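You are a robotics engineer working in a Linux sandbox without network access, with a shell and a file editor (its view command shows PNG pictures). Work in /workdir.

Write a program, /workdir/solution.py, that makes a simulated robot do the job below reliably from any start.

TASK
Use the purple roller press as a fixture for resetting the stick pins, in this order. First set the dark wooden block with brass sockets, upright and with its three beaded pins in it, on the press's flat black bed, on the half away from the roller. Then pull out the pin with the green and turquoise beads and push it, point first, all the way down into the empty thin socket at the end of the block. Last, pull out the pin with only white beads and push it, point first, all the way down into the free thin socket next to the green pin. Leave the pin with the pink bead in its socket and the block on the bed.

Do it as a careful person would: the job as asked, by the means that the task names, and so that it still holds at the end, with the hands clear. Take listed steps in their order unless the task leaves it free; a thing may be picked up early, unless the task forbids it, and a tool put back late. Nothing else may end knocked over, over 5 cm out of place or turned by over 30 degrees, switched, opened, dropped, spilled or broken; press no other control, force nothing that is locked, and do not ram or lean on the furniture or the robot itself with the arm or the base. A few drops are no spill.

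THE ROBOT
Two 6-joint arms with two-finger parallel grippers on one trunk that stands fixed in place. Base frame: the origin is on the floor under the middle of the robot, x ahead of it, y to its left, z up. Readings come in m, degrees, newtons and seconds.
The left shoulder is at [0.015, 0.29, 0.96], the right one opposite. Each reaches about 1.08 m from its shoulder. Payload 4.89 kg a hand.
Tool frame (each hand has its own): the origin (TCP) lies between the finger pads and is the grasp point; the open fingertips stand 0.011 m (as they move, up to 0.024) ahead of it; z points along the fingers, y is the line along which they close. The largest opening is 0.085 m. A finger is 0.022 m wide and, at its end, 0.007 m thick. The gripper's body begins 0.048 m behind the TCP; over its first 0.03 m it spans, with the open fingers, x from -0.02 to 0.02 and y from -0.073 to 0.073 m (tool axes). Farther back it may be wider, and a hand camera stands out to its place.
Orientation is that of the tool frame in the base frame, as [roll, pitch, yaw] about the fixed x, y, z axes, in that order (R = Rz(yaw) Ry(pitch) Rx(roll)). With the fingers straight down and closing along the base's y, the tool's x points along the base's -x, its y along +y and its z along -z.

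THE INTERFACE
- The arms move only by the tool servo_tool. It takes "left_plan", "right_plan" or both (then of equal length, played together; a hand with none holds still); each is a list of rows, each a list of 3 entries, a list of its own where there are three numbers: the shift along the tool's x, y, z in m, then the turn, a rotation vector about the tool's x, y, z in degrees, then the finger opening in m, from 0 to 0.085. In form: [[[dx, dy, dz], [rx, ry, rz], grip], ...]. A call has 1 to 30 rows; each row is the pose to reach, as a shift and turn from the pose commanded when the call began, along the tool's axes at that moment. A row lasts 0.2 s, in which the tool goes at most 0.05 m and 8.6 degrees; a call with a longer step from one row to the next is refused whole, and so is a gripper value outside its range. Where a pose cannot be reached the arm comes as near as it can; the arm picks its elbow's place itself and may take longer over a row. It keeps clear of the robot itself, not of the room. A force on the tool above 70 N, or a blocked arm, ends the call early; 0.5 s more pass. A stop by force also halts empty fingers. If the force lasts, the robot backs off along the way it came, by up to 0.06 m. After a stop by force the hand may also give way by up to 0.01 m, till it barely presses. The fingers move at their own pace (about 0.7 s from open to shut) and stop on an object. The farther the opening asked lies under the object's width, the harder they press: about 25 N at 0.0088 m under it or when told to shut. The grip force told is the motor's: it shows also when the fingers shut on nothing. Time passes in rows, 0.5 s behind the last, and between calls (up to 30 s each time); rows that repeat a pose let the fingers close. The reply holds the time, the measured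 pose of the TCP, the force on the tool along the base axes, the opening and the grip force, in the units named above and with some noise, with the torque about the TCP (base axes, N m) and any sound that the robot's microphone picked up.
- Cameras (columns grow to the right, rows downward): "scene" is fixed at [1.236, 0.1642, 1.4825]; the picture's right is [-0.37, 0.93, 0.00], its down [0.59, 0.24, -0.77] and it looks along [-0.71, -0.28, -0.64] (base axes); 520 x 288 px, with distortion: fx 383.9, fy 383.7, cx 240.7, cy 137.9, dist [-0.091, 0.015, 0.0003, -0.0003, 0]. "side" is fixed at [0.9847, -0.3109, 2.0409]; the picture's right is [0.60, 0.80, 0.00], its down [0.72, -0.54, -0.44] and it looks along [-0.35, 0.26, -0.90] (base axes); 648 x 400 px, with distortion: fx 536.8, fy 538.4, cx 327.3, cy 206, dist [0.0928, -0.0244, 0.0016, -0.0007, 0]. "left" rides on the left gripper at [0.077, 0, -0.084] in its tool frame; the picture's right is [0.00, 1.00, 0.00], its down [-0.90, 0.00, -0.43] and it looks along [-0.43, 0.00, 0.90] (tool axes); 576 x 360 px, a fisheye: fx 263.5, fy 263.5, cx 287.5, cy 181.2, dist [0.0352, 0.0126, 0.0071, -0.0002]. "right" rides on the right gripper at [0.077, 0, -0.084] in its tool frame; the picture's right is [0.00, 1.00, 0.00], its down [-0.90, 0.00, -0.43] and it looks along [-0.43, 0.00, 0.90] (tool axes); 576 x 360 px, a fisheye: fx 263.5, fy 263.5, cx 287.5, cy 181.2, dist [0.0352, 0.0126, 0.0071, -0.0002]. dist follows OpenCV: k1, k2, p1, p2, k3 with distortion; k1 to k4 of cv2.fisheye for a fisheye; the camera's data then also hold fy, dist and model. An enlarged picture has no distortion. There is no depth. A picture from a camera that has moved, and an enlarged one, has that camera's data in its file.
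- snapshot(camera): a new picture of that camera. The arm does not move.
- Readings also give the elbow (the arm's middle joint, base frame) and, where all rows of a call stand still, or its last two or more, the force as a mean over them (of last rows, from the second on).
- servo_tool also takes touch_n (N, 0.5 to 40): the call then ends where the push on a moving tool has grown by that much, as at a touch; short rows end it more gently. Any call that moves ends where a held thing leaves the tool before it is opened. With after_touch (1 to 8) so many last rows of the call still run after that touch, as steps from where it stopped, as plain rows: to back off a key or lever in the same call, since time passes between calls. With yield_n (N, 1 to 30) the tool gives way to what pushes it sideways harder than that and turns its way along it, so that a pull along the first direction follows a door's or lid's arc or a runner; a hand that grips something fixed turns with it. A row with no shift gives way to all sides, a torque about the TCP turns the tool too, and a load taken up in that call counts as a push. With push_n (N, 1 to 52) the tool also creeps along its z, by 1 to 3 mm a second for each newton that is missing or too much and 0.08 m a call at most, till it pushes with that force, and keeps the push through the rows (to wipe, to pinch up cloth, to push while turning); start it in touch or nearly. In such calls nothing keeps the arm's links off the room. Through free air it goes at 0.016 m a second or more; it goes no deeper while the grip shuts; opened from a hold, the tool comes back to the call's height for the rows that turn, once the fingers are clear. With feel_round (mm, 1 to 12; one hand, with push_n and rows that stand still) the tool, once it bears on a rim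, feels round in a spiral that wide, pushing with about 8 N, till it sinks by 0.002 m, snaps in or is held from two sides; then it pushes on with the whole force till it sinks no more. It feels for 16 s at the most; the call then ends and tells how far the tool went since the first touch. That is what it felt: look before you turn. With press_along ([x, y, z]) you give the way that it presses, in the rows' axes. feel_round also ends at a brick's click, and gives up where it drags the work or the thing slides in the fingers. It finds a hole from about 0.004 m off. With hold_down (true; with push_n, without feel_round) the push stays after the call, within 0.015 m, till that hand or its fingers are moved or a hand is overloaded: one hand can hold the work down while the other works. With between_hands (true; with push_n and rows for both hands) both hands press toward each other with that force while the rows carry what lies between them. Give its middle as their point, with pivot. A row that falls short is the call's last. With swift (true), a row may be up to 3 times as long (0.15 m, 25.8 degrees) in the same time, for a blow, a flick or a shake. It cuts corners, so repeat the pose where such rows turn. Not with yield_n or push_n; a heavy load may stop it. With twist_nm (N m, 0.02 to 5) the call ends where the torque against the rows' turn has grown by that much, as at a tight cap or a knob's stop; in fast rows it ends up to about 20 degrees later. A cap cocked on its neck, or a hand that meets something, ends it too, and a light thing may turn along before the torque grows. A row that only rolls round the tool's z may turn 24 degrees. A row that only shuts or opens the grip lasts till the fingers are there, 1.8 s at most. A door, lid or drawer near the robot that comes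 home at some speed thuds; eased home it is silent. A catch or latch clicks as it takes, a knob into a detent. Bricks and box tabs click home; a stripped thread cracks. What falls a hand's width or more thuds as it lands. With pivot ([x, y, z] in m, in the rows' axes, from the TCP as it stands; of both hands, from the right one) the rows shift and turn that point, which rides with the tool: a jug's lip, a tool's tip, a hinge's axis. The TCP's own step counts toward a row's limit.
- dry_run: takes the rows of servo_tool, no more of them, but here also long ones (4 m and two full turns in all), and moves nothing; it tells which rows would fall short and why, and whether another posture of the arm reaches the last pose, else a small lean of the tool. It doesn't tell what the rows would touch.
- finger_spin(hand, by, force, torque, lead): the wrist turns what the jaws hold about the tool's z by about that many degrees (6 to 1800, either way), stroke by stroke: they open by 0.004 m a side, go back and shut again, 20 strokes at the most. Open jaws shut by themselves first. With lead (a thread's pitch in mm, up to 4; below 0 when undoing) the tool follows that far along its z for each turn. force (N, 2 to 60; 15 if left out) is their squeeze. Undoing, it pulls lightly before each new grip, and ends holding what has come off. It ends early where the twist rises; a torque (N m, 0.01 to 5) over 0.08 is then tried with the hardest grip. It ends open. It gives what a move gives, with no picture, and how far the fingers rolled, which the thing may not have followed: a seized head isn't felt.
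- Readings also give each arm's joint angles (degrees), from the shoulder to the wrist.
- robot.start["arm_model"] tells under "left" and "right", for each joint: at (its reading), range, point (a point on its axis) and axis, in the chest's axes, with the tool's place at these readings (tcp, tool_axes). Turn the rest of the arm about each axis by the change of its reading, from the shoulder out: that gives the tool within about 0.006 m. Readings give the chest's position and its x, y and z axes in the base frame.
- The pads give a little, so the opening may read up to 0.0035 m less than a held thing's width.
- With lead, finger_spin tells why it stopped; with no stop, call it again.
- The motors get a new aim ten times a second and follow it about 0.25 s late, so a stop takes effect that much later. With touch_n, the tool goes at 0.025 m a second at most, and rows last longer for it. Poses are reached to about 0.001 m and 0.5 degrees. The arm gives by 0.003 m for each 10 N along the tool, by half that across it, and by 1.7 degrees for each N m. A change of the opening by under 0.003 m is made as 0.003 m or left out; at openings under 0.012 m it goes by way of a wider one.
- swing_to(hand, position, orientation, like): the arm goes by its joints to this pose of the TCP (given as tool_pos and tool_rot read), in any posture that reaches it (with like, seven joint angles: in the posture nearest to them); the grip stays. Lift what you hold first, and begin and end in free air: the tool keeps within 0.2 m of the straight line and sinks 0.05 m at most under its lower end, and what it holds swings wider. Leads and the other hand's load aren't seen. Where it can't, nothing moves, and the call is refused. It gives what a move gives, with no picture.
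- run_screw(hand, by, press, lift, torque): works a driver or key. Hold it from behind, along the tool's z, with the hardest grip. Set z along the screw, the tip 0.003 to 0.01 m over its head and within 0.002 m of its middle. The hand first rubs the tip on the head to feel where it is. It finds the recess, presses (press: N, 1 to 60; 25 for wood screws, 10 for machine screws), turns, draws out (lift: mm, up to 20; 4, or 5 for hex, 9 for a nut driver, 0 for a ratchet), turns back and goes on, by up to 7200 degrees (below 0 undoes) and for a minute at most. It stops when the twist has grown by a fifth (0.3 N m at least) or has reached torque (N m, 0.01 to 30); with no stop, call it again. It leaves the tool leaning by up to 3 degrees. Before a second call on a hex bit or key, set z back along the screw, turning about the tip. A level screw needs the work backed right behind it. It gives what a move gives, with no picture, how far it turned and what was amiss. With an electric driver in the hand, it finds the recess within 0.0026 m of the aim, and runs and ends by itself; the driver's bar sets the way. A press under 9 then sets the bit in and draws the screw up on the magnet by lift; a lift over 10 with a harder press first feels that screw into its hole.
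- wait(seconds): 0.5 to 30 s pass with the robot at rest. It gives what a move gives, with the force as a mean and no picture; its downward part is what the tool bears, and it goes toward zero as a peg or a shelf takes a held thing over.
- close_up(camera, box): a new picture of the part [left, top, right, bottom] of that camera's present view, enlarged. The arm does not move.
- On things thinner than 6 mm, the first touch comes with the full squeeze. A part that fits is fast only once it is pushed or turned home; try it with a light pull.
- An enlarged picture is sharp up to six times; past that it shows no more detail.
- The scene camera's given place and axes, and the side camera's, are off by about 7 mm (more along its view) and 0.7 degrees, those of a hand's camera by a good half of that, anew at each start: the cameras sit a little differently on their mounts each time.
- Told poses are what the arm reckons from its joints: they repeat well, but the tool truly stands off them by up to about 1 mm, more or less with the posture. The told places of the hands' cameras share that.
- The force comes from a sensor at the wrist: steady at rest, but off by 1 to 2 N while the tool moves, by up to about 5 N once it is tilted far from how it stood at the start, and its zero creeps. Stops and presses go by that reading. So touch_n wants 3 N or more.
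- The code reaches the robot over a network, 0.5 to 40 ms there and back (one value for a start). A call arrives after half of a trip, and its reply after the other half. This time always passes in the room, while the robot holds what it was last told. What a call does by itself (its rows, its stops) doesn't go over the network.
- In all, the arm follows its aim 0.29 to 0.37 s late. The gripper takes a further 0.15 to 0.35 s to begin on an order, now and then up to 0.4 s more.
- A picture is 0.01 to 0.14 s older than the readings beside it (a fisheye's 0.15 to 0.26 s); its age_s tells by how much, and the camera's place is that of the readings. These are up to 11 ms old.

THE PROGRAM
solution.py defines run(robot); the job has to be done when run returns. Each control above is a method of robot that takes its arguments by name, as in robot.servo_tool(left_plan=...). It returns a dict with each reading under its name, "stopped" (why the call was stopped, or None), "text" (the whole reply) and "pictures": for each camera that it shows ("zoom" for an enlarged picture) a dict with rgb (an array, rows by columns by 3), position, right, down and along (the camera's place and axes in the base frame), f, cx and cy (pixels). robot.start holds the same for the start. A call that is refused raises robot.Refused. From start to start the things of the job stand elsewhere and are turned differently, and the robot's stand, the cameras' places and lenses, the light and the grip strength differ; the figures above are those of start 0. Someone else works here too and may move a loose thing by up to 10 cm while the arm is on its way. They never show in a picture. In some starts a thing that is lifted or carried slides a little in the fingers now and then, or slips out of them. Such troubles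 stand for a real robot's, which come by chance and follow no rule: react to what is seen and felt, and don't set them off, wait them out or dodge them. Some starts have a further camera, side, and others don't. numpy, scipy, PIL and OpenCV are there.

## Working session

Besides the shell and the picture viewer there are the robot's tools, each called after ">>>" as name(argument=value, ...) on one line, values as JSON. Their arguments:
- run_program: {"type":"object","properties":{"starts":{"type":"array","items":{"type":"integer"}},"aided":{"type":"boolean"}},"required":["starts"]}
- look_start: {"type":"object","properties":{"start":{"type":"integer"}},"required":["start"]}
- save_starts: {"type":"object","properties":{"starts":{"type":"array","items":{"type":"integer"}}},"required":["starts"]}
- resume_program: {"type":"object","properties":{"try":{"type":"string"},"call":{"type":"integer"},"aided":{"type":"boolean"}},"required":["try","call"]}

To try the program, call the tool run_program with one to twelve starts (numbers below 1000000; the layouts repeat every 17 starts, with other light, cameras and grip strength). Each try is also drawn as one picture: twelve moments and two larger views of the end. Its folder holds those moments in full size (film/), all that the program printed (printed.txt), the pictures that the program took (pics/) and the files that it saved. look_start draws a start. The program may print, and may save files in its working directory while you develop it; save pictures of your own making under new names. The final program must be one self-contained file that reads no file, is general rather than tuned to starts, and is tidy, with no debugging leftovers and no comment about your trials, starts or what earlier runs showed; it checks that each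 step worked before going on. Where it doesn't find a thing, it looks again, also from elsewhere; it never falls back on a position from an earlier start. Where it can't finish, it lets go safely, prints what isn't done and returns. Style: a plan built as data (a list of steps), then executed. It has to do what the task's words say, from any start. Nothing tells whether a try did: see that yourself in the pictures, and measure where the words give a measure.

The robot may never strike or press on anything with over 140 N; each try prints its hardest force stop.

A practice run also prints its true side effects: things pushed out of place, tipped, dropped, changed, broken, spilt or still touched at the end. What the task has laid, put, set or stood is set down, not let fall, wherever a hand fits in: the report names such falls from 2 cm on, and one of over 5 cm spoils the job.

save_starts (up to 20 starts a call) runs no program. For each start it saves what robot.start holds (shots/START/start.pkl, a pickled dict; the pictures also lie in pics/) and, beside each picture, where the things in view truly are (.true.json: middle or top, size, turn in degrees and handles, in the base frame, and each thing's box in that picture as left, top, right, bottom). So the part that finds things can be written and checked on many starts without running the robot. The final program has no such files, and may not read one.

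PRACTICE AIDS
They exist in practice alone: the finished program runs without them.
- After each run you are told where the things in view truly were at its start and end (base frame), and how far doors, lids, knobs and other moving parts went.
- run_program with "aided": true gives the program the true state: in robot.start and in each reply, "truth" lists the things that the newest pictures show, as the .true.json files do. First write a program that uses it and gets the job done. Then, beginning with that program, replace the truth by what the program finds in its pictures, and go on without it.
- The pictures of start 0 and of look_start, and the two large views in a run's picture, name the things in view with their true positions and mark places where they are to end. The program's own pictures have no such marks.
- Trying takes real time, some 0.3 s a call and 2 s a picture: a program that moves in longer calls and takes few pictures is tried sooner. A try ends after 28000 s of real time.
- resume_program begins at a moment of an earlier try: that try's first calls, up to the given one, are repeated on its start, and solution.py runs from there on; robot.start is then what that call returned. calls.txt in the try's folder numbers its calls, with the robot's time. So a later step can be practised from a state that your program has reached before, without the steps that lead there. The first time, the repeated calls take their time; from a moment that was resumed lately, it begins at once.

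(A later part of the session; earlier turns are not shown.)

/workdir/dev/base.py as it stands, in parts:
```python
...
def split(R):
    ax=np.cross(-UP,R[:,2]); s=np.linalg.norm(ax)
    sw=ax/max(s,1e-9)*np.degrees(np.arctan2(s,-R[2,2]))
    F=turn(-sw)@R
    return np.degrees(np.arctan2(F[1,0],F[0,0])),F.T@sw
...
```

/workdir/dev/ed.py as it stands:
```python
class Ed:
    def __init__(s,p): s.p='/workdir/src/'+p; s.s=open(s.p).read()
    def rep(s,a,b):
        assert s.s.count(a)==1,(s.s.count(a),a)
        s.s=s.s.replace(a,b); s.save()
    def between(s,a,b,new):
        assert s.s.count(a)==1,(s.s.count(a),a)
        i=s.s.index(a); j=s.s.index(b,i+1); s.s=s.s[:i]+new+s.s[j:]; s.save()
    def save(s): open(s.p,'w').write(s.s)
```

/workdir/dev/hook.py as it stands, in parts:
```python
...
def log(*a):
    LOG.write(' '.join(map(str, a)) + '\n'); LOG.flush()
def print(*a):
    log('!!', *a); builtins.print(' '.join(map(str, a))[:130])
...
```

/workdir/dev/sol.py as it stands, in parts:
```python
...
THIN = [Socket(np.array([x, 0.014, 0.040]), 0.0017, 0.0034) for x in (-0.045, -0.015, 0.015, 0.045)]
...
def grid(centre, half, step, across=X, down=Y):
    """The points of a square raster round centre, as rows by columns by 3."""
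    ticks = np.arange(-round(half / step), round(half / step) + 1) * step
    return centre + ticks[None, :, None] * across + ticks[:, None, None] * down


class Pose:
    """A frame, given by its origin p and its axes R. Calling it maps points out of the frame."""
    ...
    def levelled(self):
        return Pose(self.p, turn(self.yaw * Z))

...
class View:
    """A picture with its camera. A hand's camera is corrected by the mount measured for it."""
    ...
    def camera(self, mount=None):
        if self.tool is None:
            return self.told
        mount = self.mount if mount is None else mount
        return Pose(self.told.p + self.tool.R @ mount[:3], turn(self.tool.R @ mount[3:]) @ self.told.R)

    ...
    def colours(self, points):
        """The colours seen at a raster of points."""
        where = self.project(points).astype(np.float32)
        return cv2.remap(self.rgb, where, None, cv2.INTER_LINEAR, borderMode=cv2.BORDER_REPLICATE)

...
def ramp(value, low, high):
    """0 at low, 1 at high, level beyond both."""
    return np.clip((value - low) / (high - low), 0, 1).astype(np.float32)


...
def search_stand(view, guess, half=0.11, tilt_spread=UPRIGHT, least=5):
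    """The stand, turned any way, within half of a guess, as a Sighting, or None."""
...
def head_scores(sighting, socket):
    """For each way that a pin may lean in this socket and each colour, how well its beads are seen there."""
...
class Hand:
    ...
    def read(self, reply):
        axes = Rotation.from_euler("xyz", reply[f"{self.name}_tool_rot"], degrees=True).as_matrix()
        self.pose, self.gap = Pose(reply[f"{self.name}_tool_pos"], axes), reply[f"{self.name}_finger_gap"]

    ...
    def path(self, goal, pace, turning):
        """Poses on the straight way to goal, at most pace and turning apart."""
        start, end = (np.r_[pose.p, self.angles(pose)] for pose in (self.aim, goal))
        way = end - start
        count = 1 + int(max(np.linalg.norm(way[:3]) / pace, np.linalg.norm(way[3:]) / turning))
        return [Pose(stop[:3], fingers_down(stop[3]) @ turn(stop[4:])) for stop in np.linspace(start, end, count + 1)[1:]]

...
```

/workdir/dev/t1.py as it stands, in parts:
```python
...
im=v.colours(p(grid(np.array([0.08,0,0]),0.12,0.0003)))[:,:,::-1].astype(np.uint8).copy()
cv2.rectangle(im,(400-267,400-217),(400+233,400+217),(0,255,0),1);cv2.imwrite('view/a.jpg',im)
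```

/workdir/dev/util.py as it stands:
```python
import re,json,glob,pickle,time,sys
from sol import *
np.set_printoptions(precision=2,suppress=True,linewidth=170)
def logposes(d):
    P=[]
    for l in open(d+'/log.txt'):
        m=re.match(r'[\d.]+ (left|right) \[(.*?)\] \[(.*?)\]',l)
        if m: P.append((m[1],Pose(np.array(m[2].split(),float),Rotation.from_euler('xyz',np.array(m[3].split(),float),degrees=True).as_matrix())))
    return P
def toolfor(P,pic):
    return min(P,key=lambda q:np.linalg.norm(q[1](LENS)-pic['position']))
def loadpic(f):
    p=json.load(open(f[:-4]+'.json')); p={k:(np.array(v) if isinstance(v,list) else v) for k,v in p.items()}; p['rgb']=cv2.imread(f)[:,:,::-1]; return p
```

>>> run_program(starts=[222,226,215,216,217,218,219,220])

```text
start 222: the program ran to its end; ended at 180 s after 123 calls; force stops 0; side effects: none; picture: runs/010_start222/film.png
truly, at the start (base frame, m): stick pin stand middle [0.782, -0.319, 0.78], turned -151.0 degrees; bed of the roller press top [0.664, 0.137, 0.812], turned -45.0 degrees; beaded stick pin middle [0.777, -0.34, 0.812], turned -151.0 degrees; narrow socket of the pin stand top [0.75, -0.353, 0.774], turned -151.0 degrees; beaded stick pin middle [0.829, -0.311, 0.812], turned -151.0 degrees; narrow socket of the pin stand top [0.776, -0.339, 0.774], turned -151.0 degrees; spray bottle trigger middle [0.441, 0.241, 0.985], turned to -0.0 degrees (shut 0.0, open 20.0); sponge middle [0.495, 0.142, 0.776]; spray bottle middle [0.431, 0.276, 0.895], turned 105.0 degrees; press bed middle [0.672, 0.145, 0.806], slid to 0.0 (shut 0.0, open 0.165); sprung roller yoke middle [0.73, 0.203, 0.853], slid to -0.0 (shut 0.0, open 0.009); press roller middle [0.73, 0.203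, 0.832], turned to -0.0 degrees (shut 0.0, open 360.0); roller press middle [0.732, 0.202, 0.843], turned -45.0 degrees; beaded stick pin middle [0.803, -0.325, 0.812], turned -151.0 degrees; press crank middle [0.814, 0.12, 0.833], turned to 0.0 degrees (shut 0.0, open 360.0)
truly, at the end (base frame, m): stick pin stand middle [0.641, 0.113, 0.832], turned -44.0 degrees; bed of the roller press top [0.664, 0.137, 0.812], turned -45.0 degrees; beaded stick pin middle [0.682, 0.094, 0.864], turned -57.0 degrees; narrow socket of the pin stand top [0.682, 0.092, 0.826], turned -44.0 degrees; beaded stick pin middle [0.66, 0.113, 0.864], turned -72.0 degrees; narrow socket of the pin stand top [0.661, 0.113, 0.826], turned -44.0 degrees; spray bottle trigger middle [0.441, 0.241, 0.985], turned to -0.0 degrees (shut 0.0, open 20.0); beaded stick pin middle [0.64, 0.136, 0.864], turned -44.0 degrees; sprung roller yoke middle [0.73, 0.203, 0.853], slid to -0.0 (shut 0.0, open 0.009); spray bottle middle [0.431, 0.276, 0.895], turned 105.0 degrees; press roller middle [0.73, 0.203, 0.832], turned to -0.0 degrees (shut 0.0, open 360.0); press bed middle [0.672, 0.145, 0.806], slid to 0.0 (shut 0.0, open 0.165); roller press middle [0.732, 0.202, 0.843], turned -45.0 degrees; press crank middle [0.814, 0.12, 0.833], turned to 0.0 degrees (shut 0.0, open 360.0); sponge middle [0.495, 0.142, 0.776]; chain-nose pliers middle [0.579, 0.428, 0.764], turned 37.0 degrees
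truly, parts that move: spray bottle trigger turns from 0 (shut) to 20 (open) degrees: -0 at the start, -0 to -0 on the way, -0 at the end; press bed slides from 0 (shut) to 165 (open) mm: 0 at the start, 0 to 0 on the way, 0 at the end; sprung roller yoke slides from 0 (shut) to 9 (open) mm: -0 at the start, -0 to -0 on the way, -0 at the end; press roller turns from 0 (shut) to 360 (open) degrees: -0 at the start, -0 to -0 on the way, -0 at the end; press crank turns from 0 (shut) to 360 (open) degrees: 0 at the start, 0 to 0 on the way, 0 at the end; pliers arm turns from 0 (shut) to 26 (open) degrees: -0 at the start, -0 to -0 on the way, -0 at the end
Done: the block is on the bed, with the green pin at its end and the white pin next to that.

start 226: the program ran to its end; ended at 174 s after 121 calls; force stops 0; side effects: none; picture: runs/010_start226/film.png
truly, at the start (base frame, m): stick pin stand middle [0.811, -0.255, 0.78], turned -21.0 degrees; bed of the roller press top [0.699, 0.102, 0.812], turned -45.0 degrees; beaded stick pin middle [0.831, -0.246, 0.812], turned -21.0 degrees; narrow socket of the pin stand top [0.858, -0.258, 0.774], turned -21.0 degrees; beaded stick pin middle [0.775, -0.224, 0.812], turned -21.0 degrees; narrow socket of the pin stand top [0.83, -0.247, 0.774], turned -21.0 degrees; spray bottle trigger middle [0.476, 0.205, 0.985], turned to -0.0 degrees (shut 0.0, open 20.0); sponge middle [0.53, 0.106, 0.776]; press bed middle [0.708, 0.11, 0.806], slid to 0.0 (shut 0.0, open 0.165); spray bottle middle [0.467, 0.241, 0.895], turned 105.0 degrees; sprung roller yoke middle [0.766, 0.168, 0.853], slid to -0.0 (shut 0.0, open 0.009); press roller middle [0.766, 0.168, 0.832], turned to -0.0 degrees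 (shut 0.0, open 360.0); roller press middle [0.767, 0.167, 0.843], turned -45.0 degrees; press crank middle [0.849, 0.084, 0.833], turned to 0.0 degrees (shut 0.0, open 360.0); beaded stick pin middle [0.802, -0.235, 0.812], turned -21.0 degrees
truly, at the end (base frame, m): stick pin stand middle [0.675, 0.078, 0.832], turned -45.0 degrees; bed of the roller press top [0.699, 0.102, 0.812], turned -45.0 degrees; beaded stick pin middle [0.718, 0.055, 0.864], turned -48.0 degrees; narrow socket of the pin stand top [0.717, 0.056, 0.826], turned -45.0 degrees; beaded stick pin middle [0.697, 0.079, 0.864], turned -74.0 degrees; narrow socket of the pin stand top [0.696, 0.077, 0.826], turned -45.0 degrees; spray bottle trigger middle [0.476, 0.205, 0.985], turned to -0.0 degrees (shut 0.0, open 20.0); beaded stick pin middle [0.675, 0.101, 0.864], turned -45.0 degrees; sprung roller yoke middle [0.766, 0.168, 0.853], slid to -0.0 (shut 0.0, open 0.009); spray bottle middle [0.467, 0.241, 0.895], turned 105.0 degrees; press roller middle [0.766, 0.168, 0.832], turned to -0.0 degrees (shut 0.0, open 360.0); press bed middle [0.708, 0.11, 0.806], slid to 0.0 (shut 0.0, open 0.165); roller press middle [0.767, 0.167, 0.843], turned -45.0 degrees; press crank middle [0.849, 0.084, 0.833], turned to 0.0 degrees (shut 0.0, open 360.0); sponge middle [0.53, 0.106, 0.776]; chain-nose pliers middle [0.614, 0.393, 0.764], turned 37.0 degrees
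truly, parts that move: spray bottle trigger turns from 0 (shut) to 20 (open) degrees: -0 at the start, -0 to -0 on the way, -0 at the end; press bed slides from 0 (shut) to 165 (open) mm: 0 at the start, 0 to 0 on the way, 0 at the end; sprung roller yoke slides from 0 (shut) to 9 (open) mm: -0 at the start, -0 to -0 on the way, -0 at the end; press roller turns from 0 (shut) to 360 (open) degrees: -0 at the start, -0 to -0 on the way, -0 at the end; press crank turns from 0 (shut) to 360 (open) degrees: 0 at the start, 0 to 0 on the way, 0 at the end; pliers arm turns from 0 (shut) to 26 (open) degrees: -0 at the start, -0 to -0 on the way, -0 at the end
Done: the block is on the bed, with the green pin at its end and the white pin next to that.

start 215: the program ran to its end; ended at 169 s after 121 calls; force stops 0; side effects: none; picture: runs/010_start215/film.png
truly, at the start (base frame, m): stick pin stand middle [0.825, -0.28, 0.78], turned -34.0 degrees; bed of the roller press top [0.699, 0.102, 0.812], turned -45.0 degrees; beaded stick pin middle [0.846, -0.275, 0.812], turned -34.0 degrees; narrow socket of the pin stand top [0.87, -0.293, 0.774], turned -34.0 degrees; beaded stick pin middle [0.796, -0.242, 0.812], turned -34.0 degrees; narrow socket of the pin stand top [0.845, -0.276, 0.774], turned -34.0 degrees; spray bottle trigger middle [0.476, 0.205, 0.985], turned to -0.0 degrees (shut 0.0, open 20.0); spray bottle middle [0.467, 0.241, 0.895], turned 105.0 degrees; sponge middle [0.53, 0.106, 0.776]; press bed middle [0.708, 0.11, 0.806], slid to 0.0 (shut 0.0, open 0.165); sprung roller yoke middle [0.766, 0.168, 0.853], slid to -0.0 (shut 0.0, open 0.009); press roller middle [0.766, 0.168, 0.832], turned to -0.0 degrees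 (shut 0.0, open 360.0); roller press middle [0.767, 0.167, 0.843], turned -45.0 degrees; press crank middle [0.849, 0.084, 0.833], turned to 0.0 degrees (shut 0.0, open 360.0); beaded stick pin middle [0.821, -0.258, 0.812], turned -34.0 degrees; chain-nose pliers middle [0.614, 0.393, 0.764], turned 37.0 degrees
truly, at the end (base frame, m): stick pin stand middle [0.676, 0.078, 0.832], turned -45.0 degrees; bed of the roller press top [0.699, 0.102, 0.812], turned -45.0 degrees; beaded stick pin middle [0.717, 0.054, 0.864], turned -58.0 degrees; narrow socket of the pin stand top [0.717, 0.056, 0.826], turned -45.0 degrees; beaded stick pin middle [0.696, 0.079, 0.864], turned -60.0 degrees; narrow socket of the pin stand top [0.696, 0.077, 0.826], turned -45.0 degrees; spray bottle trigger middle [0.476, 0.205, 0.985], turned to -0.0 degrees (shut 0.0, open 20.0); beaded stick pin middle [0.676, 0.1, 0.864], turned -45.0 degrees; sprung roller yoke middle [0.766, 0.168, 0.853], slid to -0.0 (shut 0.0, open 0.009); spray bottle middle [0.467, 0.241, 0.895], turned 105.0 degrees; press roller middle [0.766, 0.168, 0.832], turned to -0.0 degrees (shut 0.0, open 360.0); press bed middle [0.708, 0.11, 0.806], slid to -0.0 (shut 0.0, open 0.165); roller press middle [0.767, 0.167, 0.843], turned -45.0 degrees; press crank middle [0.849, 0.084, 0.833], turned to -0.0 degrees (shut 0.0, open 360.0); sponge middle [0.53, 0.106, 0.776]; chain-nose pliers middle [0.614, 0.393, 0.764], turned 37.0 degrees
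truly, parts that move: spray bottle trigger turns from 0 (shut) to 20 (open) degrees: -0 at the start, -0 to -0 on the way, -0 at the end; press bed slides from 0 (shut) to 165 (open) mm: 0 at the start, 0 to 0 on the way, -0 at the end; sprung roller yoke slides from 0 (shut) to 9 (open) mm: -0 at the start, -0 to -0 on the way, -0 at the end; press roller turns from 0 (shut) to 360 (open) degrees: -0 at the start, -0 to -0 on the way, -0 at the end; press crank turns from 0 (shut) to 360 (open) degrees: 0 at the start, 0 to 0 on the way, -0 at the end; pliers arm turns from 0 (shut) to 26 (open) degrees: -0 at the start, -0 to -0 on the way, -0 at the end
Done: the block is on the bed, with the green pin at its end and the white pin next to that.

start 216: the program ran to its end; ended at 174 s after 121 calls; force stops 0; side effects: none; picture: runs/010_start216/film.png
truly, at the start (base frame, m): stick pin stand middle [0.753, -0.194, 0.78], turned -55.0 degrees; bed of the roller press top [0.699, 0.102, 0.812], turned -45.0 degrees; beaded stick pin middle [0.775, -0.198, 0.812], turned -55.0 degrees; narrow socket of the pin stand top [0.79, -0.223, 0.774], turned -55.0 degrees; beaded stick pin middle [0.74, -0.148, 0.812], turned -55.0 degrees; narrow socket of the pin stand top [0.773, -0.198, 0.774], turned -55.0 degrees; spray bottle trigger middle [0.476, 0.205, 0.985], turned to -0.0 degrees (shut 0.0, open 20.0); spray bottle middle [0.467, 0.241, 0.895], turned 105.0 degrees; sponge middle [0.53, 0.106, 0.776]; sprung roller yoke middle [0.766, 0.168, 0.853], slid to -0.0 (shut 0.0, open 0.009); press bed middle [0.708, 0.11, 0.806], slid to 0.0 (shut 0.0, open 0.165); press roller middle [0.766, 0.168, 0.832], turned to -0.0 degrees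 (shut 0.0, open 360.0); roller press middle [0.767, 0.167, 0.843], turned -45.0 degrees; chain-nose pliers middle [0.614, 0.393, 0.764], turned 37.0 degrees; press crank middle [0.849, 0.084, 0.833], turned to 0.0 degrees (shut 0.0, open 360.0); pliers arm middle [0.586, 0.405, 0.764], turned to -0.0 degrees (shut 0.0, open 26.0)
truly, at the end (base frame, m): stick pin stand middle [0.675, 0.08, 0.832], turned -44.0 degrees; bed of the roller press top [0.699, 0.102, 0.812], turned -45.0 degrees; beaded stick pin middle [0.717, 0.056, 0.864], turned -46.0 degrees; narrow socket of the pin stand top [0.717, 0.058, 0.826], turned -44.0 degrees; beaded stick pin middle [0.694, 0.079, 0.864], turned -45.0 degrees; narrow socket of the pin stand top [0.696, 0.079, 0.826], turned -44.0 degrees; spray bottle trigger middle [0.476, 0.205, 0.985], turned to -0.0 degrees (shut 0.0, open 20.0); beaded stick pin middle [0.673, 0.102, 0.864], turned -44.0 degrees; sprung roller yoke middle [0.766, 0.168, 0.853], slid to -0.0 (shut 0.0, open 0.009); spray bottle middle [0.467, 0.241, 0.895], turned 105.0 degrees; press roller middle [0.766, 0.168, 0.832], turned to -0.0 degrees (shut 0.0, open 360.0); press bed middle [0.708, 0.11, 0.806], slid to 0.0 (shut 0.0, open 0.165); roller press middle [0.767, 0.167, 0.843], turned -45.0 degrees; press crank middle [0.849, 0.084, 0.833], turned to 0.0 degrees (shut 0.0, open 360.0); sponge middle [0.53, 0.106, 0.776]; chain-nose pliers middle [0.614, 0.393, 0.764], turned 37.0 degrees
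truly, parts that move: spray bottle trigger turns from 0 (shut) to 20 (open) degrees: -0 at the start, -0 to -0 on the way, -0 at the end; sprung roller yoke slides from 0 (shut) to 9 (open) mm: -0 at the start, -0 to -0 on the way, -0 at the end; press bed slides from 0 (shut) to 165 (open) mm: 0 at the start, 0 to 0 on the way, 0 at the end; press roller turns from 0 (shut) to 360 (open) degrees: -0 at the start, -0 to -0 on the way, -0 at the end; press crank turns from 0 (shut) to 360 (open) degrees: 0 at the start, 0 to 0 on the way, 0 at the end; pliers arm turns from 0 (shut) to 26 (open) degrees: -0 at the start, -0 to -0 on the way, -0 at the end
Done: the block is on the bed, with the green pin at its end and the white pin next to that.

start 217: the program ran to its end; ended at 179 s after 122 calls; force stops 0; side effects: none; picture: runs/010_start217/film.png
truly, at the start (base frame, m): stick pin stand middle [0.777, -0.139, 0.78], turned 146.0 degrees; bed of the roller press top [0.664, 0.208, 0.812], turned -45.0 degrees; beaded stick pin middle [0.756, -0.143, 0.812], turned 146.0 degrees; narrow socket of the pin stand top [0.732, -0.125, 0.774], turned 146.0 degrees; beaded stick pin middle [0.806, -0.177, 0.812], turned 146.0 degrees; narrow socket of the pin stand top [0.757, -0.142, 0.774], turned 146.0 degrees; spray bottle trigger middle [0.441, 0.311, 0.985], turned to -0.0 degrees (shut 0.0, open 20.0); press bed middle [0.672, 0.216, 0.806], slid to 0.0 (shut 0.0, open 0.165); sponge middle [0.495, 0.212, 0.776]; sprung roller yoke middle [0.73, 0.274, 0.853], slid to -0.0 (shut 0.0, open 0.009); press roller middle [0.73, 0.274, 0.832], turned to -0.0 degrees (shut 0.0, open 360.0); spray bottle middle [0.431, 0.347, 0.895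], turned 105.0 degrees; roller press middle [0.732, 0.273, 0.843], turned -45.0 degrees; press crank middle [0.814, 0.19, 0.833], turned to 0.0 degrees (shut 0.0, open 360.0); beaded stick pin middle [0.781, -0.16, 0.812], turned 146.0 degrees; leaf charm middle [0.892, 0.089, 0.765], turned -106.0 degrees
truly, at the end (base frame, m): stick pin stand middle [0.639, 0.183, 0.832], turned -44.0 degrees; bed of the roller press top [0.664, 0.208, 0.812], turned -45.0 degrees; beaded stick pin middle [0.682, 0.16, 0.864], turned -46.0 degrees; narrow socket of the pin stand top [0.681, 0.161, 0.826], turned -44.0 degrees; beaded stick pin middle [0.658, 0.181, 0.864], turned -49.0 degrees; narrow socket of the pin stand top [0.66, 0.182, 0.826], turned -44.0 degrees; spray bottle trigger middle [0.441, 0.311, 0.985], turned to -0.0 degrees (shut 0.0, open 20.0); beaded stick pin middle [0.639, 0.205, 0.864], turned -44.0 degrees; sprung roller yoke middle [0.73, 0.274, 0.853], slid to -0.0 (shut 0.0, open 0.009); spray bottle middle [0.431, 0.347, 0.895], turned 105.0 degrees; press roller middle [0.73, 0.274, 0.832], turned to -0.0 degrees (shut 0.0, open 360.0); press bed middle [0.672, 0.216, 0.806], slid to 0.0 (shut 0.0, open 0.165); roller press middle [0.732, 0.273, 0.843], turned -45.0 degrees; press crank middle [0.814, 0.19, 0.833], turned to 0.0 degrees (shut 0.0, open 360.0); sponge middle [0.495, 0.212, 0.776]; chain-nose pliers middle [0.579, 0.499, 0.764], turned 37.0 degrees
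truly, parts that move: spray bottle trigger turns from 0 (shut) to 20 (open) degrees: -0 at the start, -0 to -0 on the way, -0 at the end; press bed slides from 0 (shut) to 165 (open) mm: 0 at the start, 0 to 0 on the way, 0 at the end; sprung roller yoke slides from 0 (shut) to 9 (open) mm: -0 at the start, -0 to -0 on the way, -0 at the end; press roller turns from 0 (shut) to 360 (open) degrees: -0 at the start, -0 to -0 on the way, -0 at the end; press crank turns from 0 (shut) to 360 (open) degrees: 0 at the start, 0 to 0 on the way, 0 at the end; pliers arm turns from 0 (shut) to 26 (open) degrees: -0 at the start, -0 to -0 on the way, -0 at the end
Done: the block is on the bed, with the green pin at its end and the white pin next to that.

start 218: the program ran to its end; ended at 174 s after 118 calls; force stops 0; side effects: none; picture: runs/010_start218/film.png
truly, at the start (base frame, m): stick pin stand middle [0.752, -0.249, 0.78], turned 106.0 degrees; bed of the roller press top [0.699, 0.102, 0.812], turned -45.0 degrees; beaded stick pin middle [0.733, -0.239, 0.812], turned 106.0 degrees; narrow socket of the pin stand top [0.726, -0.21, 0.774], turned 106.0 degrees; beaded stick pin middle [0.749, -0.297, 0.812], turned 106.0 degrees; narrow socket of the pin stand top [0.734, -0.239, 0.774], turned 106.0 degrees; spray bottle trigger middle [0.476, 0.205, 0.985], turned to -0.0 degrees (shut 0.0, open 20.0); press bed middle [0.708, 0.11, 0.806], slid to 0.0 (shut 0.0, open 0.165); sprung roller yoke middle [0.766, 0.168, 0.853], slid to -0.0 (shut 0.0, open 0.009); press roller middle [0.766, 0.168, 0.832], turned to -0.0 degrees (shut 0.0, open 360.0); roller press middle [0.767, 0.167, 0.843], turned -45.0 degrees; sponge middle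 [0.53, 0.106, 0.776]; press crank middle [0.849, 0.084, 0.833], turned to 0.0 degrees (shut 0.0, open 360.0); beaded stick pin middle [0.741, -0.268, 0.812], turned 106.0 degrees; spray bottle middle [0.467, 0.241, 0.895], turned 105.0 degrees; leaf charm middle [0.928, -0.017, 0.765], turned -106.0 degrees
truly, at the end (base frame, m): stick pin stand middle [0.675, 0.079, 0.832], turned -45.0 degrees; bed of the roller press top [0.699, 0.102, 0.812], turned -45.0 degrees; beaded stick pin middle [0.717, 0.055, 0.864], turned -47.0 degrees; narrow socket of the pin stand top [0.717, 0.057, 0.826], turned -45.0 degrees; beaded stick pin middle [0.696, 0.076, 0.864], turned -43.0 degrees; narrow socket of the pin stand top [0.696, 0.078, 0.826], turned -45.0 degrees; spray bottle trigger middle [0.476, 0.205, 0.985], turned to -0.0 degrees (shut 0.0, open 20.0); beaded stick pin middle [0.675, 0.102, 0.864], turned -46.0 degrees; sprung roller yoke middle [0.766, 0.168, 0.853], slid to -0.0 (shut 0.0, open 0.009); spray bottle middle [0.467, 0.241, 0.895], turned 105.0 degrees; press roller middle [0.766, 0.168, 0.832], turned to -0.0 degrees (shut 0.0, open 360.0); press bed middle [0.708, 0.11, 0.806], slid to 0.0 (shut 0.0, open 0.165); roller press middle [0.767, 0.167, 0.843], turned -45.0 degrees; press crank middle [0.849, 0.084, 0.833], turned to 0.0 degrees (shut 0.0, open 360.0); sponge middle [0.53, 0.106, 0.776]; chain-nose pliers middle [0.614, 0.393, 0.764], turned 37.0 degrees
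truly, parts that move: spray bottle trigger turns from 0 (shut) to 20 (open) degrees: -0 at the start, -0 to -0 on the way, -0 at the end; press bed slides from 0 (shut) to 165 (open) mm: 0 at the start, 0 to 0 on the way, 0 at the end; sprung roller yoke slides from 0 (shut) to 9 (open) mm: -0 at the start, -0 to -0 on the way, -0 at the end; press roller turns from 0 (shut) to 360 (open) degrees: -0 at the start, -0 to -0 on the way, -0 at the end; press crank turns from 0 (shut) to 360 (open) degrees: 0 at the start, 0 to 0 on the way, 0 at the end; pliers arm turns from 0 (shut) to 26 (open) degrees: -0 at the start, -0 to -0 on the way, -0 at the end
Done: the block is on the bed, with the green pin at its end and the white pin next to that.

start 219: the program ran to its end; ended at 167 s after 121 calls; force stops 0; side effects: none; picture: runs/010_start219/film.png
truly, at the start (base frame, m): stick pin stand middle [0.665, -0.101, 0.78], turned -29.0 degrees; bed of the roller press top [0.664, 0.207, 0.812], turned -45.0 degrees; beaded stick pin middle [0.686, -0.095, 0.812], turned -29.0 degrees; narrow socket of the pin stand top [0.712, -0.111, 0.774], turned -29.0 degrees; beaded stick pin middle [0.633, -0.066, 0.812], turned -29.0 degrees; narrow socket of the pin stand top [0.685, -0.096, 0.774], turned -29.0 degrees; spray bottle trigger middle [0.441, 0.311, 0.985], turned to -0.0 degrees (shut 0.0, open 20.0); sprung roller yoke middle [0.73, 0.274, 0.853], slid to -0.0 (shut 0.0, open 0.009); press bed middle [0.672, 0.216, 0.806], slid to 0.0 (shut 0.0, open 0.165); press roller middle [0.73, 0.274, 0.832], turned to -0.0 degrees (shut 0.0, open 360.0); roller press middle [0.732, 0.272, 0.843], turned -45.0 degrees; press crank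 middle [0.814, 0.19, 0.833], turned to 0.0 degrees (shut 0.0, open 360.0); sponge middle [0.495, 0.212, 0.776]; beaded stick pin middle [0.659, -0.08, 0.812], turned -29.0 degrees; spray bottle middle [0.431, 0.346, 0.895], turned 105.0 degrees; leaf charm middle [0.893, 0.089, 0.765], turned -106.0 degrees
truly, at the end (base frame, m): stick pin stand middle [0.64, 0.184, 0.832], turned -45.0 degrees; bed of the roller press top [0.664, 0.207, 0.812], turned -45.0 degrees; beaded stick pin middle [0.683, 0.163, 0.864], turned -70.0 degrees; narrow socket of the pin stand top [0.681, 0.162, 0.826], turned -45.0 degrees; beaded stick pin middle [0.661, 0.185, 0.864], turned -73.0 degrees; narrow socket of the pin stand top [0.66, 0.183, 0.826], turned -45.0 degrees; spray bottle trigger middle [0.441, 0.311, 0.985], turned to -0.0 degrees (shut 0.0, open 20.0); beaded stick pin middle [0.64, 0.206, 0.864], turned -45.0 degrees; sprung roller yoke middle [0.73, 0.274, 0.853], slid to -0.0 (shut 0.0, open 0.009); spray bottle middle [0.431, 0.346, 0.895], turned 105.0 degrees; press roller middle [0.73, 0.274, 0.832], turned to -0.0 degrees (shut 0.0, open 360.0); press bed middle [0.672, 0.216, 0.806], slid to 0.0 (shut 0.0, open 0.165); roller press middle [0.732, 0.272, 0.843], turned -45.0 degrees; press crank middle [0.814, 0.19, 0.833], turned to 0.0 degrees (shut 0.0, open 360.0); sponge middle [0.495, 0.212, 0.776]; chain-nose pliers middle [0.579, 0.499, 0.764], turned 37.0 degrees
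truly, parts that move: spray bottle trigger turns from 0 (shut) to 20 (open) degrees: -0 at the start, -0 to -0 on the way, -0 at the end; sprung roller yoke slides from 0 (shut) to 9 (open) mm: -0 at the start, -0 to -0 on the way, -0 at the end; press bed slides from 0 (shut) to 165 (open) mm: 0 at the start, 0 to 0 on the way, 0 at the end; press roller turns from 0 (shut) to 360 (open) degrees: -0 at the start, -0 to -0 on the way, -0 at the end; press crank turns from 0 (shut) to 360 (open) degrees: 0 at the start, 0 to 0 on the way, 0 at the end; pliers arm turns from 0 (shut) to 26 (open) degrees: -0 at the start, -0 to -0 on the way, -0 at the end
Done: the block is on the bed, with the green pin at its end and the white pin next to that.

start 220: the program ran to its end; ended at 175 s after 121 calls; force stops 0; side effects: none; picture: runs/010_start220/film.png
truly, at the start (base frame, m): stick pin stand middle [0.803, -0.255, 0.78], turned 108.0 degrees; bed of the roller press top [0.699, 0.172, 0.812], turned -45.0 degrees; beaded stick pin middle [0.783, -0.246, 0.812], turned 108.0 degrees; narrow socket of the pin stand top [0.776, -0.217, 0.774], turned 108.0 degrees; beaded stick pin middle [0.801, -0.303, 0.812], turned 108.0 degrees; narrow socket of the pin stand top [0.785, -0.245, 0.774], turned 108.0 degrees; spray bottle trigger middle [0.476, 0.276, 0.985], turned to -0.0 degrees (shut 0.0, open 20.0); sponge middle [0.53, 0.177, 0.776]; press bed middle [0.708, 0.181, 0.806], slid to 0.0 (shut 0.0, open 0.165); spray bottle middle [0.467, 0.311, 0.895], turned 105.0 degrees; sprung roller yoke middle [0.766, 0.239, 0.853], slid to -0.0 (shut 0.0, open 0.009); beaded stick pin middle [0.792, -0.275, 0.812], turned 108.0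 degrees; press roller middle [0.766, 0.239, 0.832], turned to -0.0 degrees (shut 0.0, open 360.0); roller press middle [0.767, 0.237, 0.843], turned -45.0 degrees; press crank middle [0.849, 0.155, 0.833], turned to 0.0 degrees (shut 0.0, open 360.0); rubber stamp middle [0.919, -0.283, 0.774], turned -45.0 degrees
truly, at the end (base frame, m): stick pin stand middle [0.676, 0.149, 0.832], turned -45.0 degrees; bed of the roller press top [0.699, 0.172, 0.812], turned -45.0 degrees; beaded stick pin middle [0.719, 0.127, 0.864], turned -47.0 degrees; narrow socket of the pin stand top [0.718, 0.126, 0.826], turned -45.0 degrees; beaded stick pin middle [0.695, 0.149, 0.864], turned -46.0 degrees; narrow socket of the pin stand top [0.696, 0.148, 0.826], turned -45.0 degrees; spray bottle trigger middle [0.476, 0.276, 0.985], turned to -0.0 degrees (shut 0.0, open 20.0); beaded stick pin middle [0.675, 0.171, 0.864], turned -45.0 degrees; sprung roller yoke middle [0.766, 0.239, 0.853], slid to -0.0 (shut 0.0, open 0.009); spray bottle middle [0.467, 0.311, 0.895], turned 105.0 degrees; press roller middle [0.766, 0.239, 0.832], turned to -0.0 degrees (shut 0.0, open 360.0); press bed middle [0.708, 0.181, 0.806], slid to 0.0 (shut 0.0, open 0.165); roller press middle [0.767, 0.237, 0.843], turned -45.0 degrees; press crank middle [0.849, 0.155, 0.833], turned to 0.0 degrees (shut 0.0, open 360.0); sponge middle [0.53, 0.177, 0.776]; chain-nose pliers middle [0.615, 0.463, 0.764], turned 37.0 degrees
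truly, parts that move: spray bottle trigger turns from 0 (shut) to 20 (open) degrees: -0 at the start, -0 to -0 on the way, -0 at the end; press bed slides from 0 (shut) to 165 (open) mm: 0 at the start, 0 to 0 on the way, 0 at the end; sprung roller yoke slides from 0 (shut) to 9 (open) mm: -0 at the start, -0 to -0 on the way, -0 at the end; press roller turns from 0 (shut) to 360 (open) degrees: -0 at the start, -0 to -0 on the way, -0 at the end; press crank turns from 0 (shut) to 360 (open) degrees: 0 at the start, 0 to 0 on the way, 0 at the end; pliers arm turns from 0 (shut) to 26 (open) degrees: -0 at the start, -0 to -0 on the way, -0 at the end
Done: the block is on the bed, with the green pin at its end and the white pin next to that.
```

```bash
cd /workdir; cat > dev/stats.py <<'EOF'
import sys,re,glob,numpy as np
for d in sorted(sum((glob.glob('runs/'+a+'*') for a in sys.argv[1:]),[])):
    L=open(d+'/log.txt').read().split('\n')
    heads=np.array([np.array(re.search(r'\[(.*)\]',l)[1].split(),float) for l in L if l.startswith('     head')])
    hs=np.sort(heads,1); top=hs[:,-1]
    sh=[float(l.split()[1]) for l in L if l.startswith('     shaft')]
    step=None; tilts=[]; none=0; few=9; looks=0
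    for l in L:
        if l.startswith('=='): step=l.split()[1]
        if 'fit_stand S' in l:
            few=min(few,l.split(']')[0].count(',')+1)
            if step in('carry_stand','lower_stand'): tilts.append(float(re.search(r' t([\d.]+)',l)[1]))
        if 'fit_stand None' in l and step not in('find_stand','measure_stand'): none+=1
        if 'close_up' in l and step=='find_stand': looks+=1
    cp=[(np.array(re.search(r'P\[(.*?)\]',l)[1].split(),float),float(re.search(r' t([\d.]+)',l)[1])) for l in L if 'cross_planes' in l]
    g=lambda k:[l for l in L if k in l]
    print(d[5:],'tab',g('table_height')[0].split()[1][:5],'looks',looks,'cal',re.search(r'P\[.*?([\d.]+) *\].*, ([\d.]+)\)',g('fit_mount')[0]).groups(),
      f'head {top[top>.35].min():.2f}/{max(top[top<=.35].max(initial=0),hs[:,-2].max()):.2f}',f'shaft {min(sh[::2],default=0)} {min(sh[1::2],default=0)}','none',none,'few',few,'sag',[t for t in tilts if t>1],
      'pins',' '.join(f'{1000*np.hypot((p[0]+.06)%.03-.015,p[1]-.014):.1f}/{t:.0f}'+('*' if p[2]<.04 else '') for p,t in cp),'!!',len(g('!!'))-1)
EOF
python3 dev/stats.py 009 010
```

```text
009_start205 tab 0.762 looks 9 cal ('0.7607', '0.00007') head 0.45/0.49 shaft 0 0 none 0 few 7 sag [] pins  !! 9
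009_start206 tab 0.762 looks 1 cal ('0.761', '0.00006') head 0.64/0.62 shaft 0.98 0.74 none 0 few 6 sag [4.8, 1.8] pins 1.0/2 0.9/0 0.1/0* 0.5/2 0.6/0* !! 0
009_start207 tab 0.768 looks 1 cal ('0.7595', '0.00010') head 0.85/0.49 shaft 0.96 0.8 none 0 few 5 sag [] pins 0.7/2 0.3/0 0.5/0* 0.6/2 0.2/0* !! 0
009_start208 tab 0.750 looks 1 cal ('0.7603', '0.00006') head 0.72/0.69 shaft 0.98 0.68 none 0 few 6 sag [] pins 1.1/3 0.2/1 0.5/0* 1.3/3 0.4/0 0.9/0* !! 0
009_start209 tab 0.756 looks 1 cal ('0.7605', '0.00004') head 0.76/0.58 shaft 0 0 none 0 few 7 sag [] pins  !! 9
009_start210 tab 0.756 looks 1 cal ('0.7607', '0.00005') head 0.66/0.65 shaft 0.97 0.78 none 0 few 5 sag [] pins 1.0/4 0.5/0 0.7/1* 0.8/5 0.4/0 0.7/1* !! 0
009_start211 tab 0.762 looks 1 cal ('0.7595', '0.00009') head 0.82/0.61 shaft 0.89 0.72 none 0 few 5 sag [] pins 1.1/4 0.5/0 0.4/1* 1.9/4 0.5/0 0.8/1* !! 0
009_start212 tab 0.762 looks 2 cal ('0.7598', '0.00015') head 0.76/0.67 shaft 0.89 0.72 none 0 few 5 sag [1.2] pins 0.9/3 0.8/0 0.5/1* 1.0/1 0.3/0* !! 1
009_start213 tab 0.756 looks 1 cal ('0.7611', '0.00006') head 0.80/0.67 shaft 0.97 0.77 none 0 few 6 sag [2.0] pins 0.8/4 0.1/0 0.6/0* 1.4/3 0.4/0 0.6/0* !! 0
009_start214 tab 0.768 looks 1 cal ('0.7608', '0.00011') head 0.70/0.61 shaft 0.94 0.68 none 0 few 5 sag [] pins 0.6/4 0.6/0 0.0/0* 0.9/4 0.4/0 0.6/0* !! 0
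010_start215 tab 0.768 looks 1 cal ('0.7602', '0.00003') head 0.79/0.54 shaft 0.87 0.75 none 0 few 5 sag [] pins 0.6/4 0.5/0 0.5/1* 0.7/4 0.4/0 0.5/0* !! 0
010_start216 tab 0.762 looks 1 cal ('0.7611', '0.00005') head 0.73/0.60 shaft 0.97 0.77 none 0 few 5 sag [] pins 0.6/4 0.1/0 0.6/0* 0.6/4 0.5/0 0.3/0* !! 0
010_start217 tab 0.762 looks 1 cal ('0.7597', '0.00007') head 0.76/0.76 shaft 0.96 0.8 none 0 few 5 sag [] pins 0.3/3 0.3/0 0.2/0* 0.9/4 0.3/0 0.1/0* !! 0
010_start218 tab 0.756 looks 1 cal ('0.7598', '0.00006') head 0.69/0.60 shaft 0.97 0.78 none 0 few 5 sag [4.1] pins 1.6/2 0.7/0 0.2/0* 0.6/2 0.3/0* !! 0
010_start219 tab 0.756 looks 1 cal ('0.76', '0.00006') head 0.53/0.62 shaft 0.98 0.77 none 0 few 6 sag [] pins 0.6/4 0.0/0 0.3/0* 0.8/4 0.8/0 0.5/0* !! 0
010_start220 tab 0.756 looks 1 cal ('0.7605', '0.00005') head 0.87/0.71 shaft 0.97 0.77 none 0 few 5 sag [] pins 0.6/4 0.5/1 0.2/0* 1.3/5 0.5/0 0.5/0* !! 0
010_start222 tab 0.756 looks 1 cal ('0.7598', '0.00009') head 0.80/0.61 shaft 0.93 0.72 none 0 few 5 sag [4.6, 1.8] pins 0.7/4 0.5/0 0.6/0* 1.0/3 0.3/0 0.6/0* !! 0
010_start226 tab 0.768 looks 1 cal ('0.7599', '0.00005') head 0.39/0.56 shaft 0.96 0.78 none 0 few 5 sag [] pins 0.9/2 0.5/0 0.4/0* 0.7/2 0.4/0 0.4/0* !! 0
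```

```bash
cd /workdir && cat > dev/heads.py <<'EOF'
import sys,re,glob,numpy as np
rows=[]
for d in sorted(sum((glob.glob('runs/'+a+'*') for a in sys.argv[1:]),[])):
    buf=[]
    for l in open(d+'/log.txt'):
        if l.startswith('     head'): buf.append(np.array(re.search(r'\[(.*)\]',l)[1].split(),float))
        if 'tell_pins' in l:
            names=re.search(r'\((.*)\)',l)[1].split(', '); n=len(buf)//4
            for i,nm in enumerate(names):
                if n==1: rows.append((nm,buf[i],d))
            buf=[]
for k,c in enumerate(['green','pink','white','None']):
    R=[r for r in rows if r[0]==c]; A=np.array([r[1] for r in R]); print(c,len(R),A.min(0),np.median(A,0),A.max(0))
    if k<3:
        m=A[:,k]-np.delete(A,k,1).max(1); print([(R[i][2][5:],A[i].tolist()) for i in np.argsort(m)[:3]])
EOF
python3 dev/heads.py 009 010; grep -h tell_pins runs/0{09,10}*/log.txt | cut -d')' -f1 | sort | uniq -c; ls runs/010_start217/pics/*.png | xargs -n1 basename | tr '\n' ' '
```

```text
green 57 [ 0.82 -0.01 -0.03] [0.93 0.   0.02] [0.96 0.03 0.18]
[('009_start212', [0.9, 0.0, 0.18]), ('009_start213', [0.92, 0.0, 0.15]), ('009_start213', [0.91, 0.0, 0.14])]
pink 57 [ 0.    0.45 -0.02] [0.   0.8  0.03] [0.   0.91 0.2 ]
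[('009_start205', [0.0, 0.45, 0.03]), ('009_start205', [0.0, 0.46, 0.03]), ('009_start205', [0.0, 0.47, 0.03])]
white 57 [0.   0.   0.84] [0.   0.03 0.94] [0.   0.19 0.97]
[('009_start208', [0.0, 0.19, 0.97]), ('009_start210', [0.0, 0.19, 0.97]), ('010_start226', [0.0, 0.14, 0.92])]
None 57 [ 0.   -0.26  0.  ] [0. 0. 0.] [0. 0. 0.]
     16      tell_pins (None, pink, white, green
     16      tell_pins (white, pink, None, green
     43      tell_pins (white, pink, green, None
000_left.png 000_right.png 000_scene.png 000_side.png 008_left.png 009_right.png 010_scene.png 011_side.png 015_zoom.png 019_zoom.png 022_zoom.png 026_zoom.png 030_zoom.png 034_zoom.png 042_zoom.png 045_zoom.png 047_zoom.png 049_zoom.png 052_zoom.png 056_zoom.png 058_zoom.png 059_zoom.png 062_zoom.png 065_zoom.png 075_zoom.png 076_zoom.png 080_zoom.png 090_zoom.png 091_zoom.png 093_zoom.png 094_zoom.png 098_zoom.png 099_zoom.png 109_zoom.png 112_zoom.png 121_zoom.png 122_zoom.png 125_zoom.png 126_zoom.png 129_zoom.png 130_zoom.png 140_zoom.png 
```

```bash
cd /workdir && cat >> dev/util.py <<'EOF'
def shots(d):
    S=pickle.load(open(d+'/shots.pkl','rb'))[2:]; fs=[f for f in sorted(glob.glob(d+'/pics/*.png')) if '/000_' not in f]
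    assert len(S)==len(fs),(len(S),len(fs))
    step={};cur=None
    for l in open(d+'/log.txt'):
        if l.startswith('=='): cur=l.split()[1]
        m=re.match(r'  #(\d+)',l)
        if m: step[int(m[1])]=cur
    for s,f in zip(S,fs):
        s['f']=f; s['step']=step[s['n']]
        s['view']=lambda s=s:View(loadpic(s['f']),s['tool'] and Pose(*s['tool']),s['mount'],s['gap'])
        for k in('press','stand','hold'): s[k]=s['state'].get(k) and Pose(*s['state'][k])
    return S
EOF
cat > dev/t4.py <<'EOF'
import sys; sys.path.insert(0,'dev')
from util import *
tiles=[]
for d in sorted(glob.glob('runs/009*')+glob.glob('runs/010*')):
    s=[s for s in shots(d) if s['step']=='measure_stand'][1]; v=s['view'](); g=search_stand(v,s['stand'].levelled())
    c=v.camera(); pts=grid(g.stand([-0.015,0.014,0.078]),0.045,0.0002,c.R[:,0],c.R[:,1])[140:-140]
    im=v.colours(pts)[:,:,::-1].astype(np.uint8).copy(); cv2.putText(im,d[-3:]+' %.2f'%head_scores(g,THIN[1]).max(0)[1],(3,14),0,0.5,(255,255,255)); tiles.append(im)
cv2.imwrite('view/a.jpg',np.vstack([np.hstack(tiles[i:i+3]) for i in range(0,18,3)]))
EOF
python3 dev/t4.py
```

```text
(no output)
```

View /workdir/view/a.jpg

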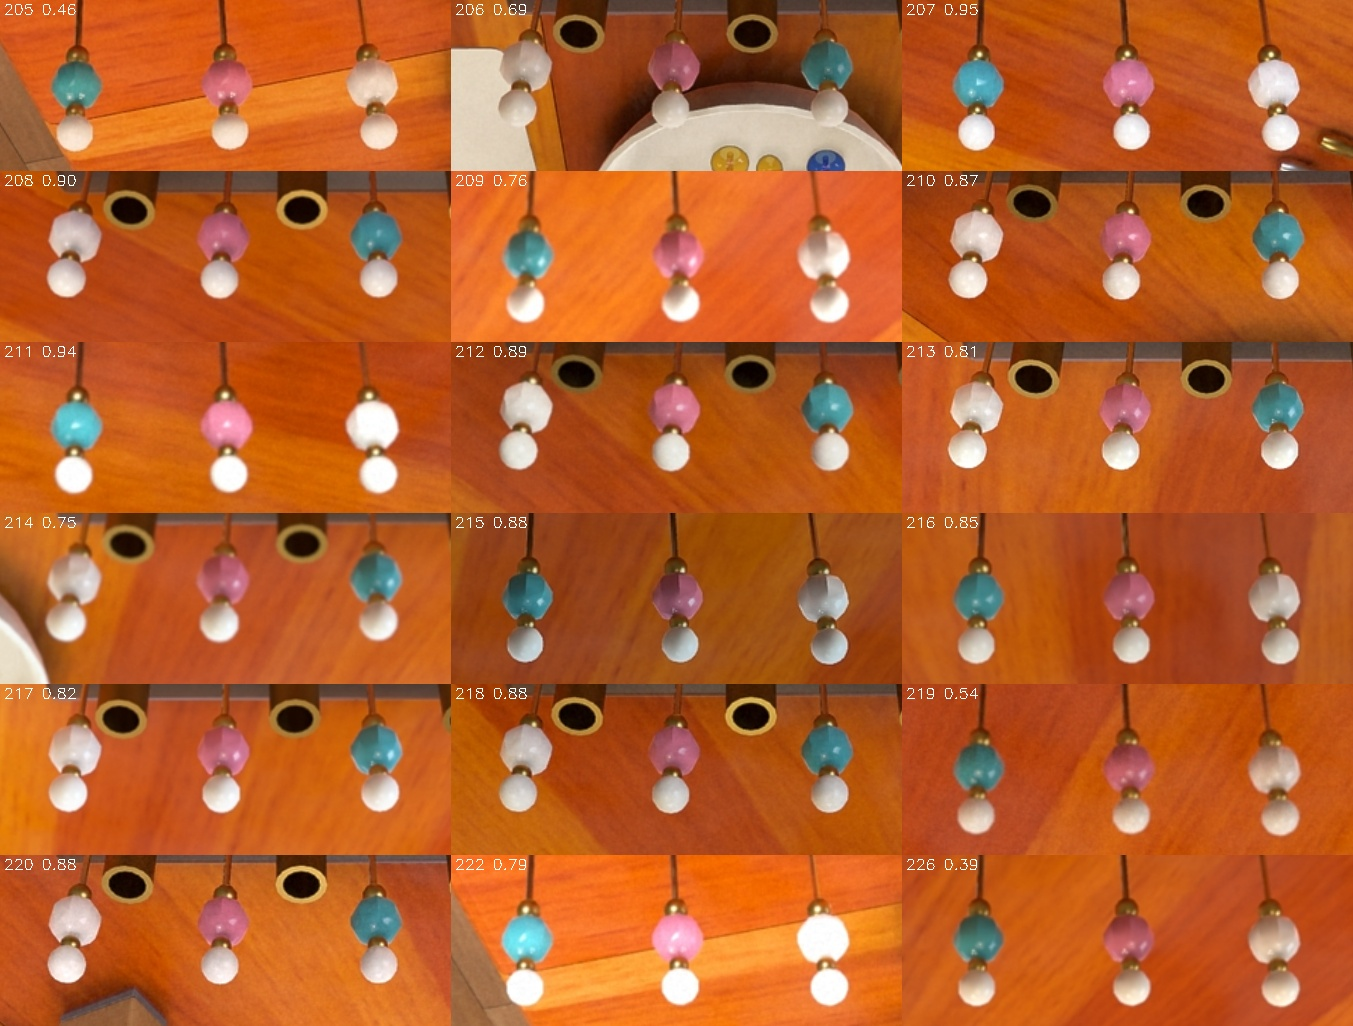

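```bash
cd /workdir && cat > dev/t5.py <<'EOF'
import sys; sys.path.insert(0,'dev')
from util import *
import sol
from multiprocessing import Pool
def one(d):
    out=[]
    S=shots(d); m=[s for s in S if s['step']=='measure_stand'][1:2]; ins=[s for s in S if s['step']=='inspect']
    for s,truth in list(zip(m,['wpg-']))+list(zip(ins,['wpg-','wp-g','-pwg'])):
        v=s['view'](); g=search_stand(v,s['stand'].levelled()); rgb=v.rgb.copy()
        for k,gain in enumerate(([1,1,1],[1.08,1,0.88],[0.92,1,1.1],[.75,.75,.75],[1.25]*3)):
            v.rgb=np.clip(rgb*np.float32(gain),0,255)
            out+=[(k,t,head_scores(g,so).max(0),d) for so,t in zip(THIN,truth)]
    return out
if __name__=='__main__':
    R=sum(map(one,sorted(glob.glob('runs/009*')+glob.glob('runs/010*'))),[])
    for k in range(5):
        o=''
        for i,t in enumerate('gpw-'):
            A=np.array([r[2] for r in R if r[0]==k and r[1]==t])
            o+=f'{t}: min {A[:,i].min():.2f} margin {(A[:,i]-np.delete(A,i,1).max(1)).min():.2f} | ' if i<3 else f'empty max {A.max():.2f}'
        print(k,o)
EOF
cd dev; python3 - <<'EOF'
from ed import Ed
e=Ed('c_pins.py')
e.between("    return np.stack([\n        ramp(np.minimum(green, blue)","def head_scores",'''    return np.stack([
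        ramp(np.minimum(green, blue) / red, 1.0, 1.2) * ramp(green / red, 1.1, 1.3),
        ramp(blue / green, 0.72, 0.88) * ramp(red / green, 1.2, 1.45) * ramp(red * blue / green ** 2, 1.15, 1.4),
        ramp(colours.min(-1) / colours.max(-1), 0.48, 0.62) * ramp(green, 75, 105)
        * ramp(green / red, 1.25, 1.12) * ramp(red * blue / green ** 2, 1.35, 1.15)], -1)


''')
EOF
cd ..; python3 dev/t5.py; cat src/*.py > dev/sol.py; python3 dev/t5.py; nproc
```

```text
0 g: min 0.73 margin 0.59 | p: min 0.39 margin 0.37 | w: min 0.63 margin 0.63 | empty max 0.00
1 g: min 0.34 margin 0.28 | p: min 0.00 margin -0.39 | w: min 0.31 margin 0.31 | empty max 0.00
2 g: min 0.46 margin 0.42 | p: min 0.42 margin 0.41 | w: min 0.57 margin 0.56 | empty max 0.00
3 g: min 0.72 margin 0.66 | p: min 0.38 margin 0.38 | w: min 0.48 margin 0.48 | empty max 0.00
4 g: min 0.73 margin 0.58 | p: min 0.17 margin -0.13 | w: min 0.64 margin 0.64 | empty max 0.00
0 g: min 0.83 margin 0.60 | p: min 0.80 margin 0.69 | w: min 0.65 margin 0.65 | empty max 0.00
1 g: min 0.63 margin 0.53 | p: min 0.80 margin 0.68 | w: min 0.60 margin 0.60 | empty max 0.00
2 g: min 0.57 margin 0.57 | p: min 0.57 margin 0.57 | w: min 0.65 margin 0.65 | empty max 0.09
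3 g: min 0.83 margin 0.62 | p: min 0.79 margin 0.70 | w: min 0.66 margin 0.66 | empty max 0.00
4 g: min 0.83 margin 0.61 | p: min 0.24 margin -0.01 | w: min 0.48 margin 0.48 | empty max 0.02
2
```

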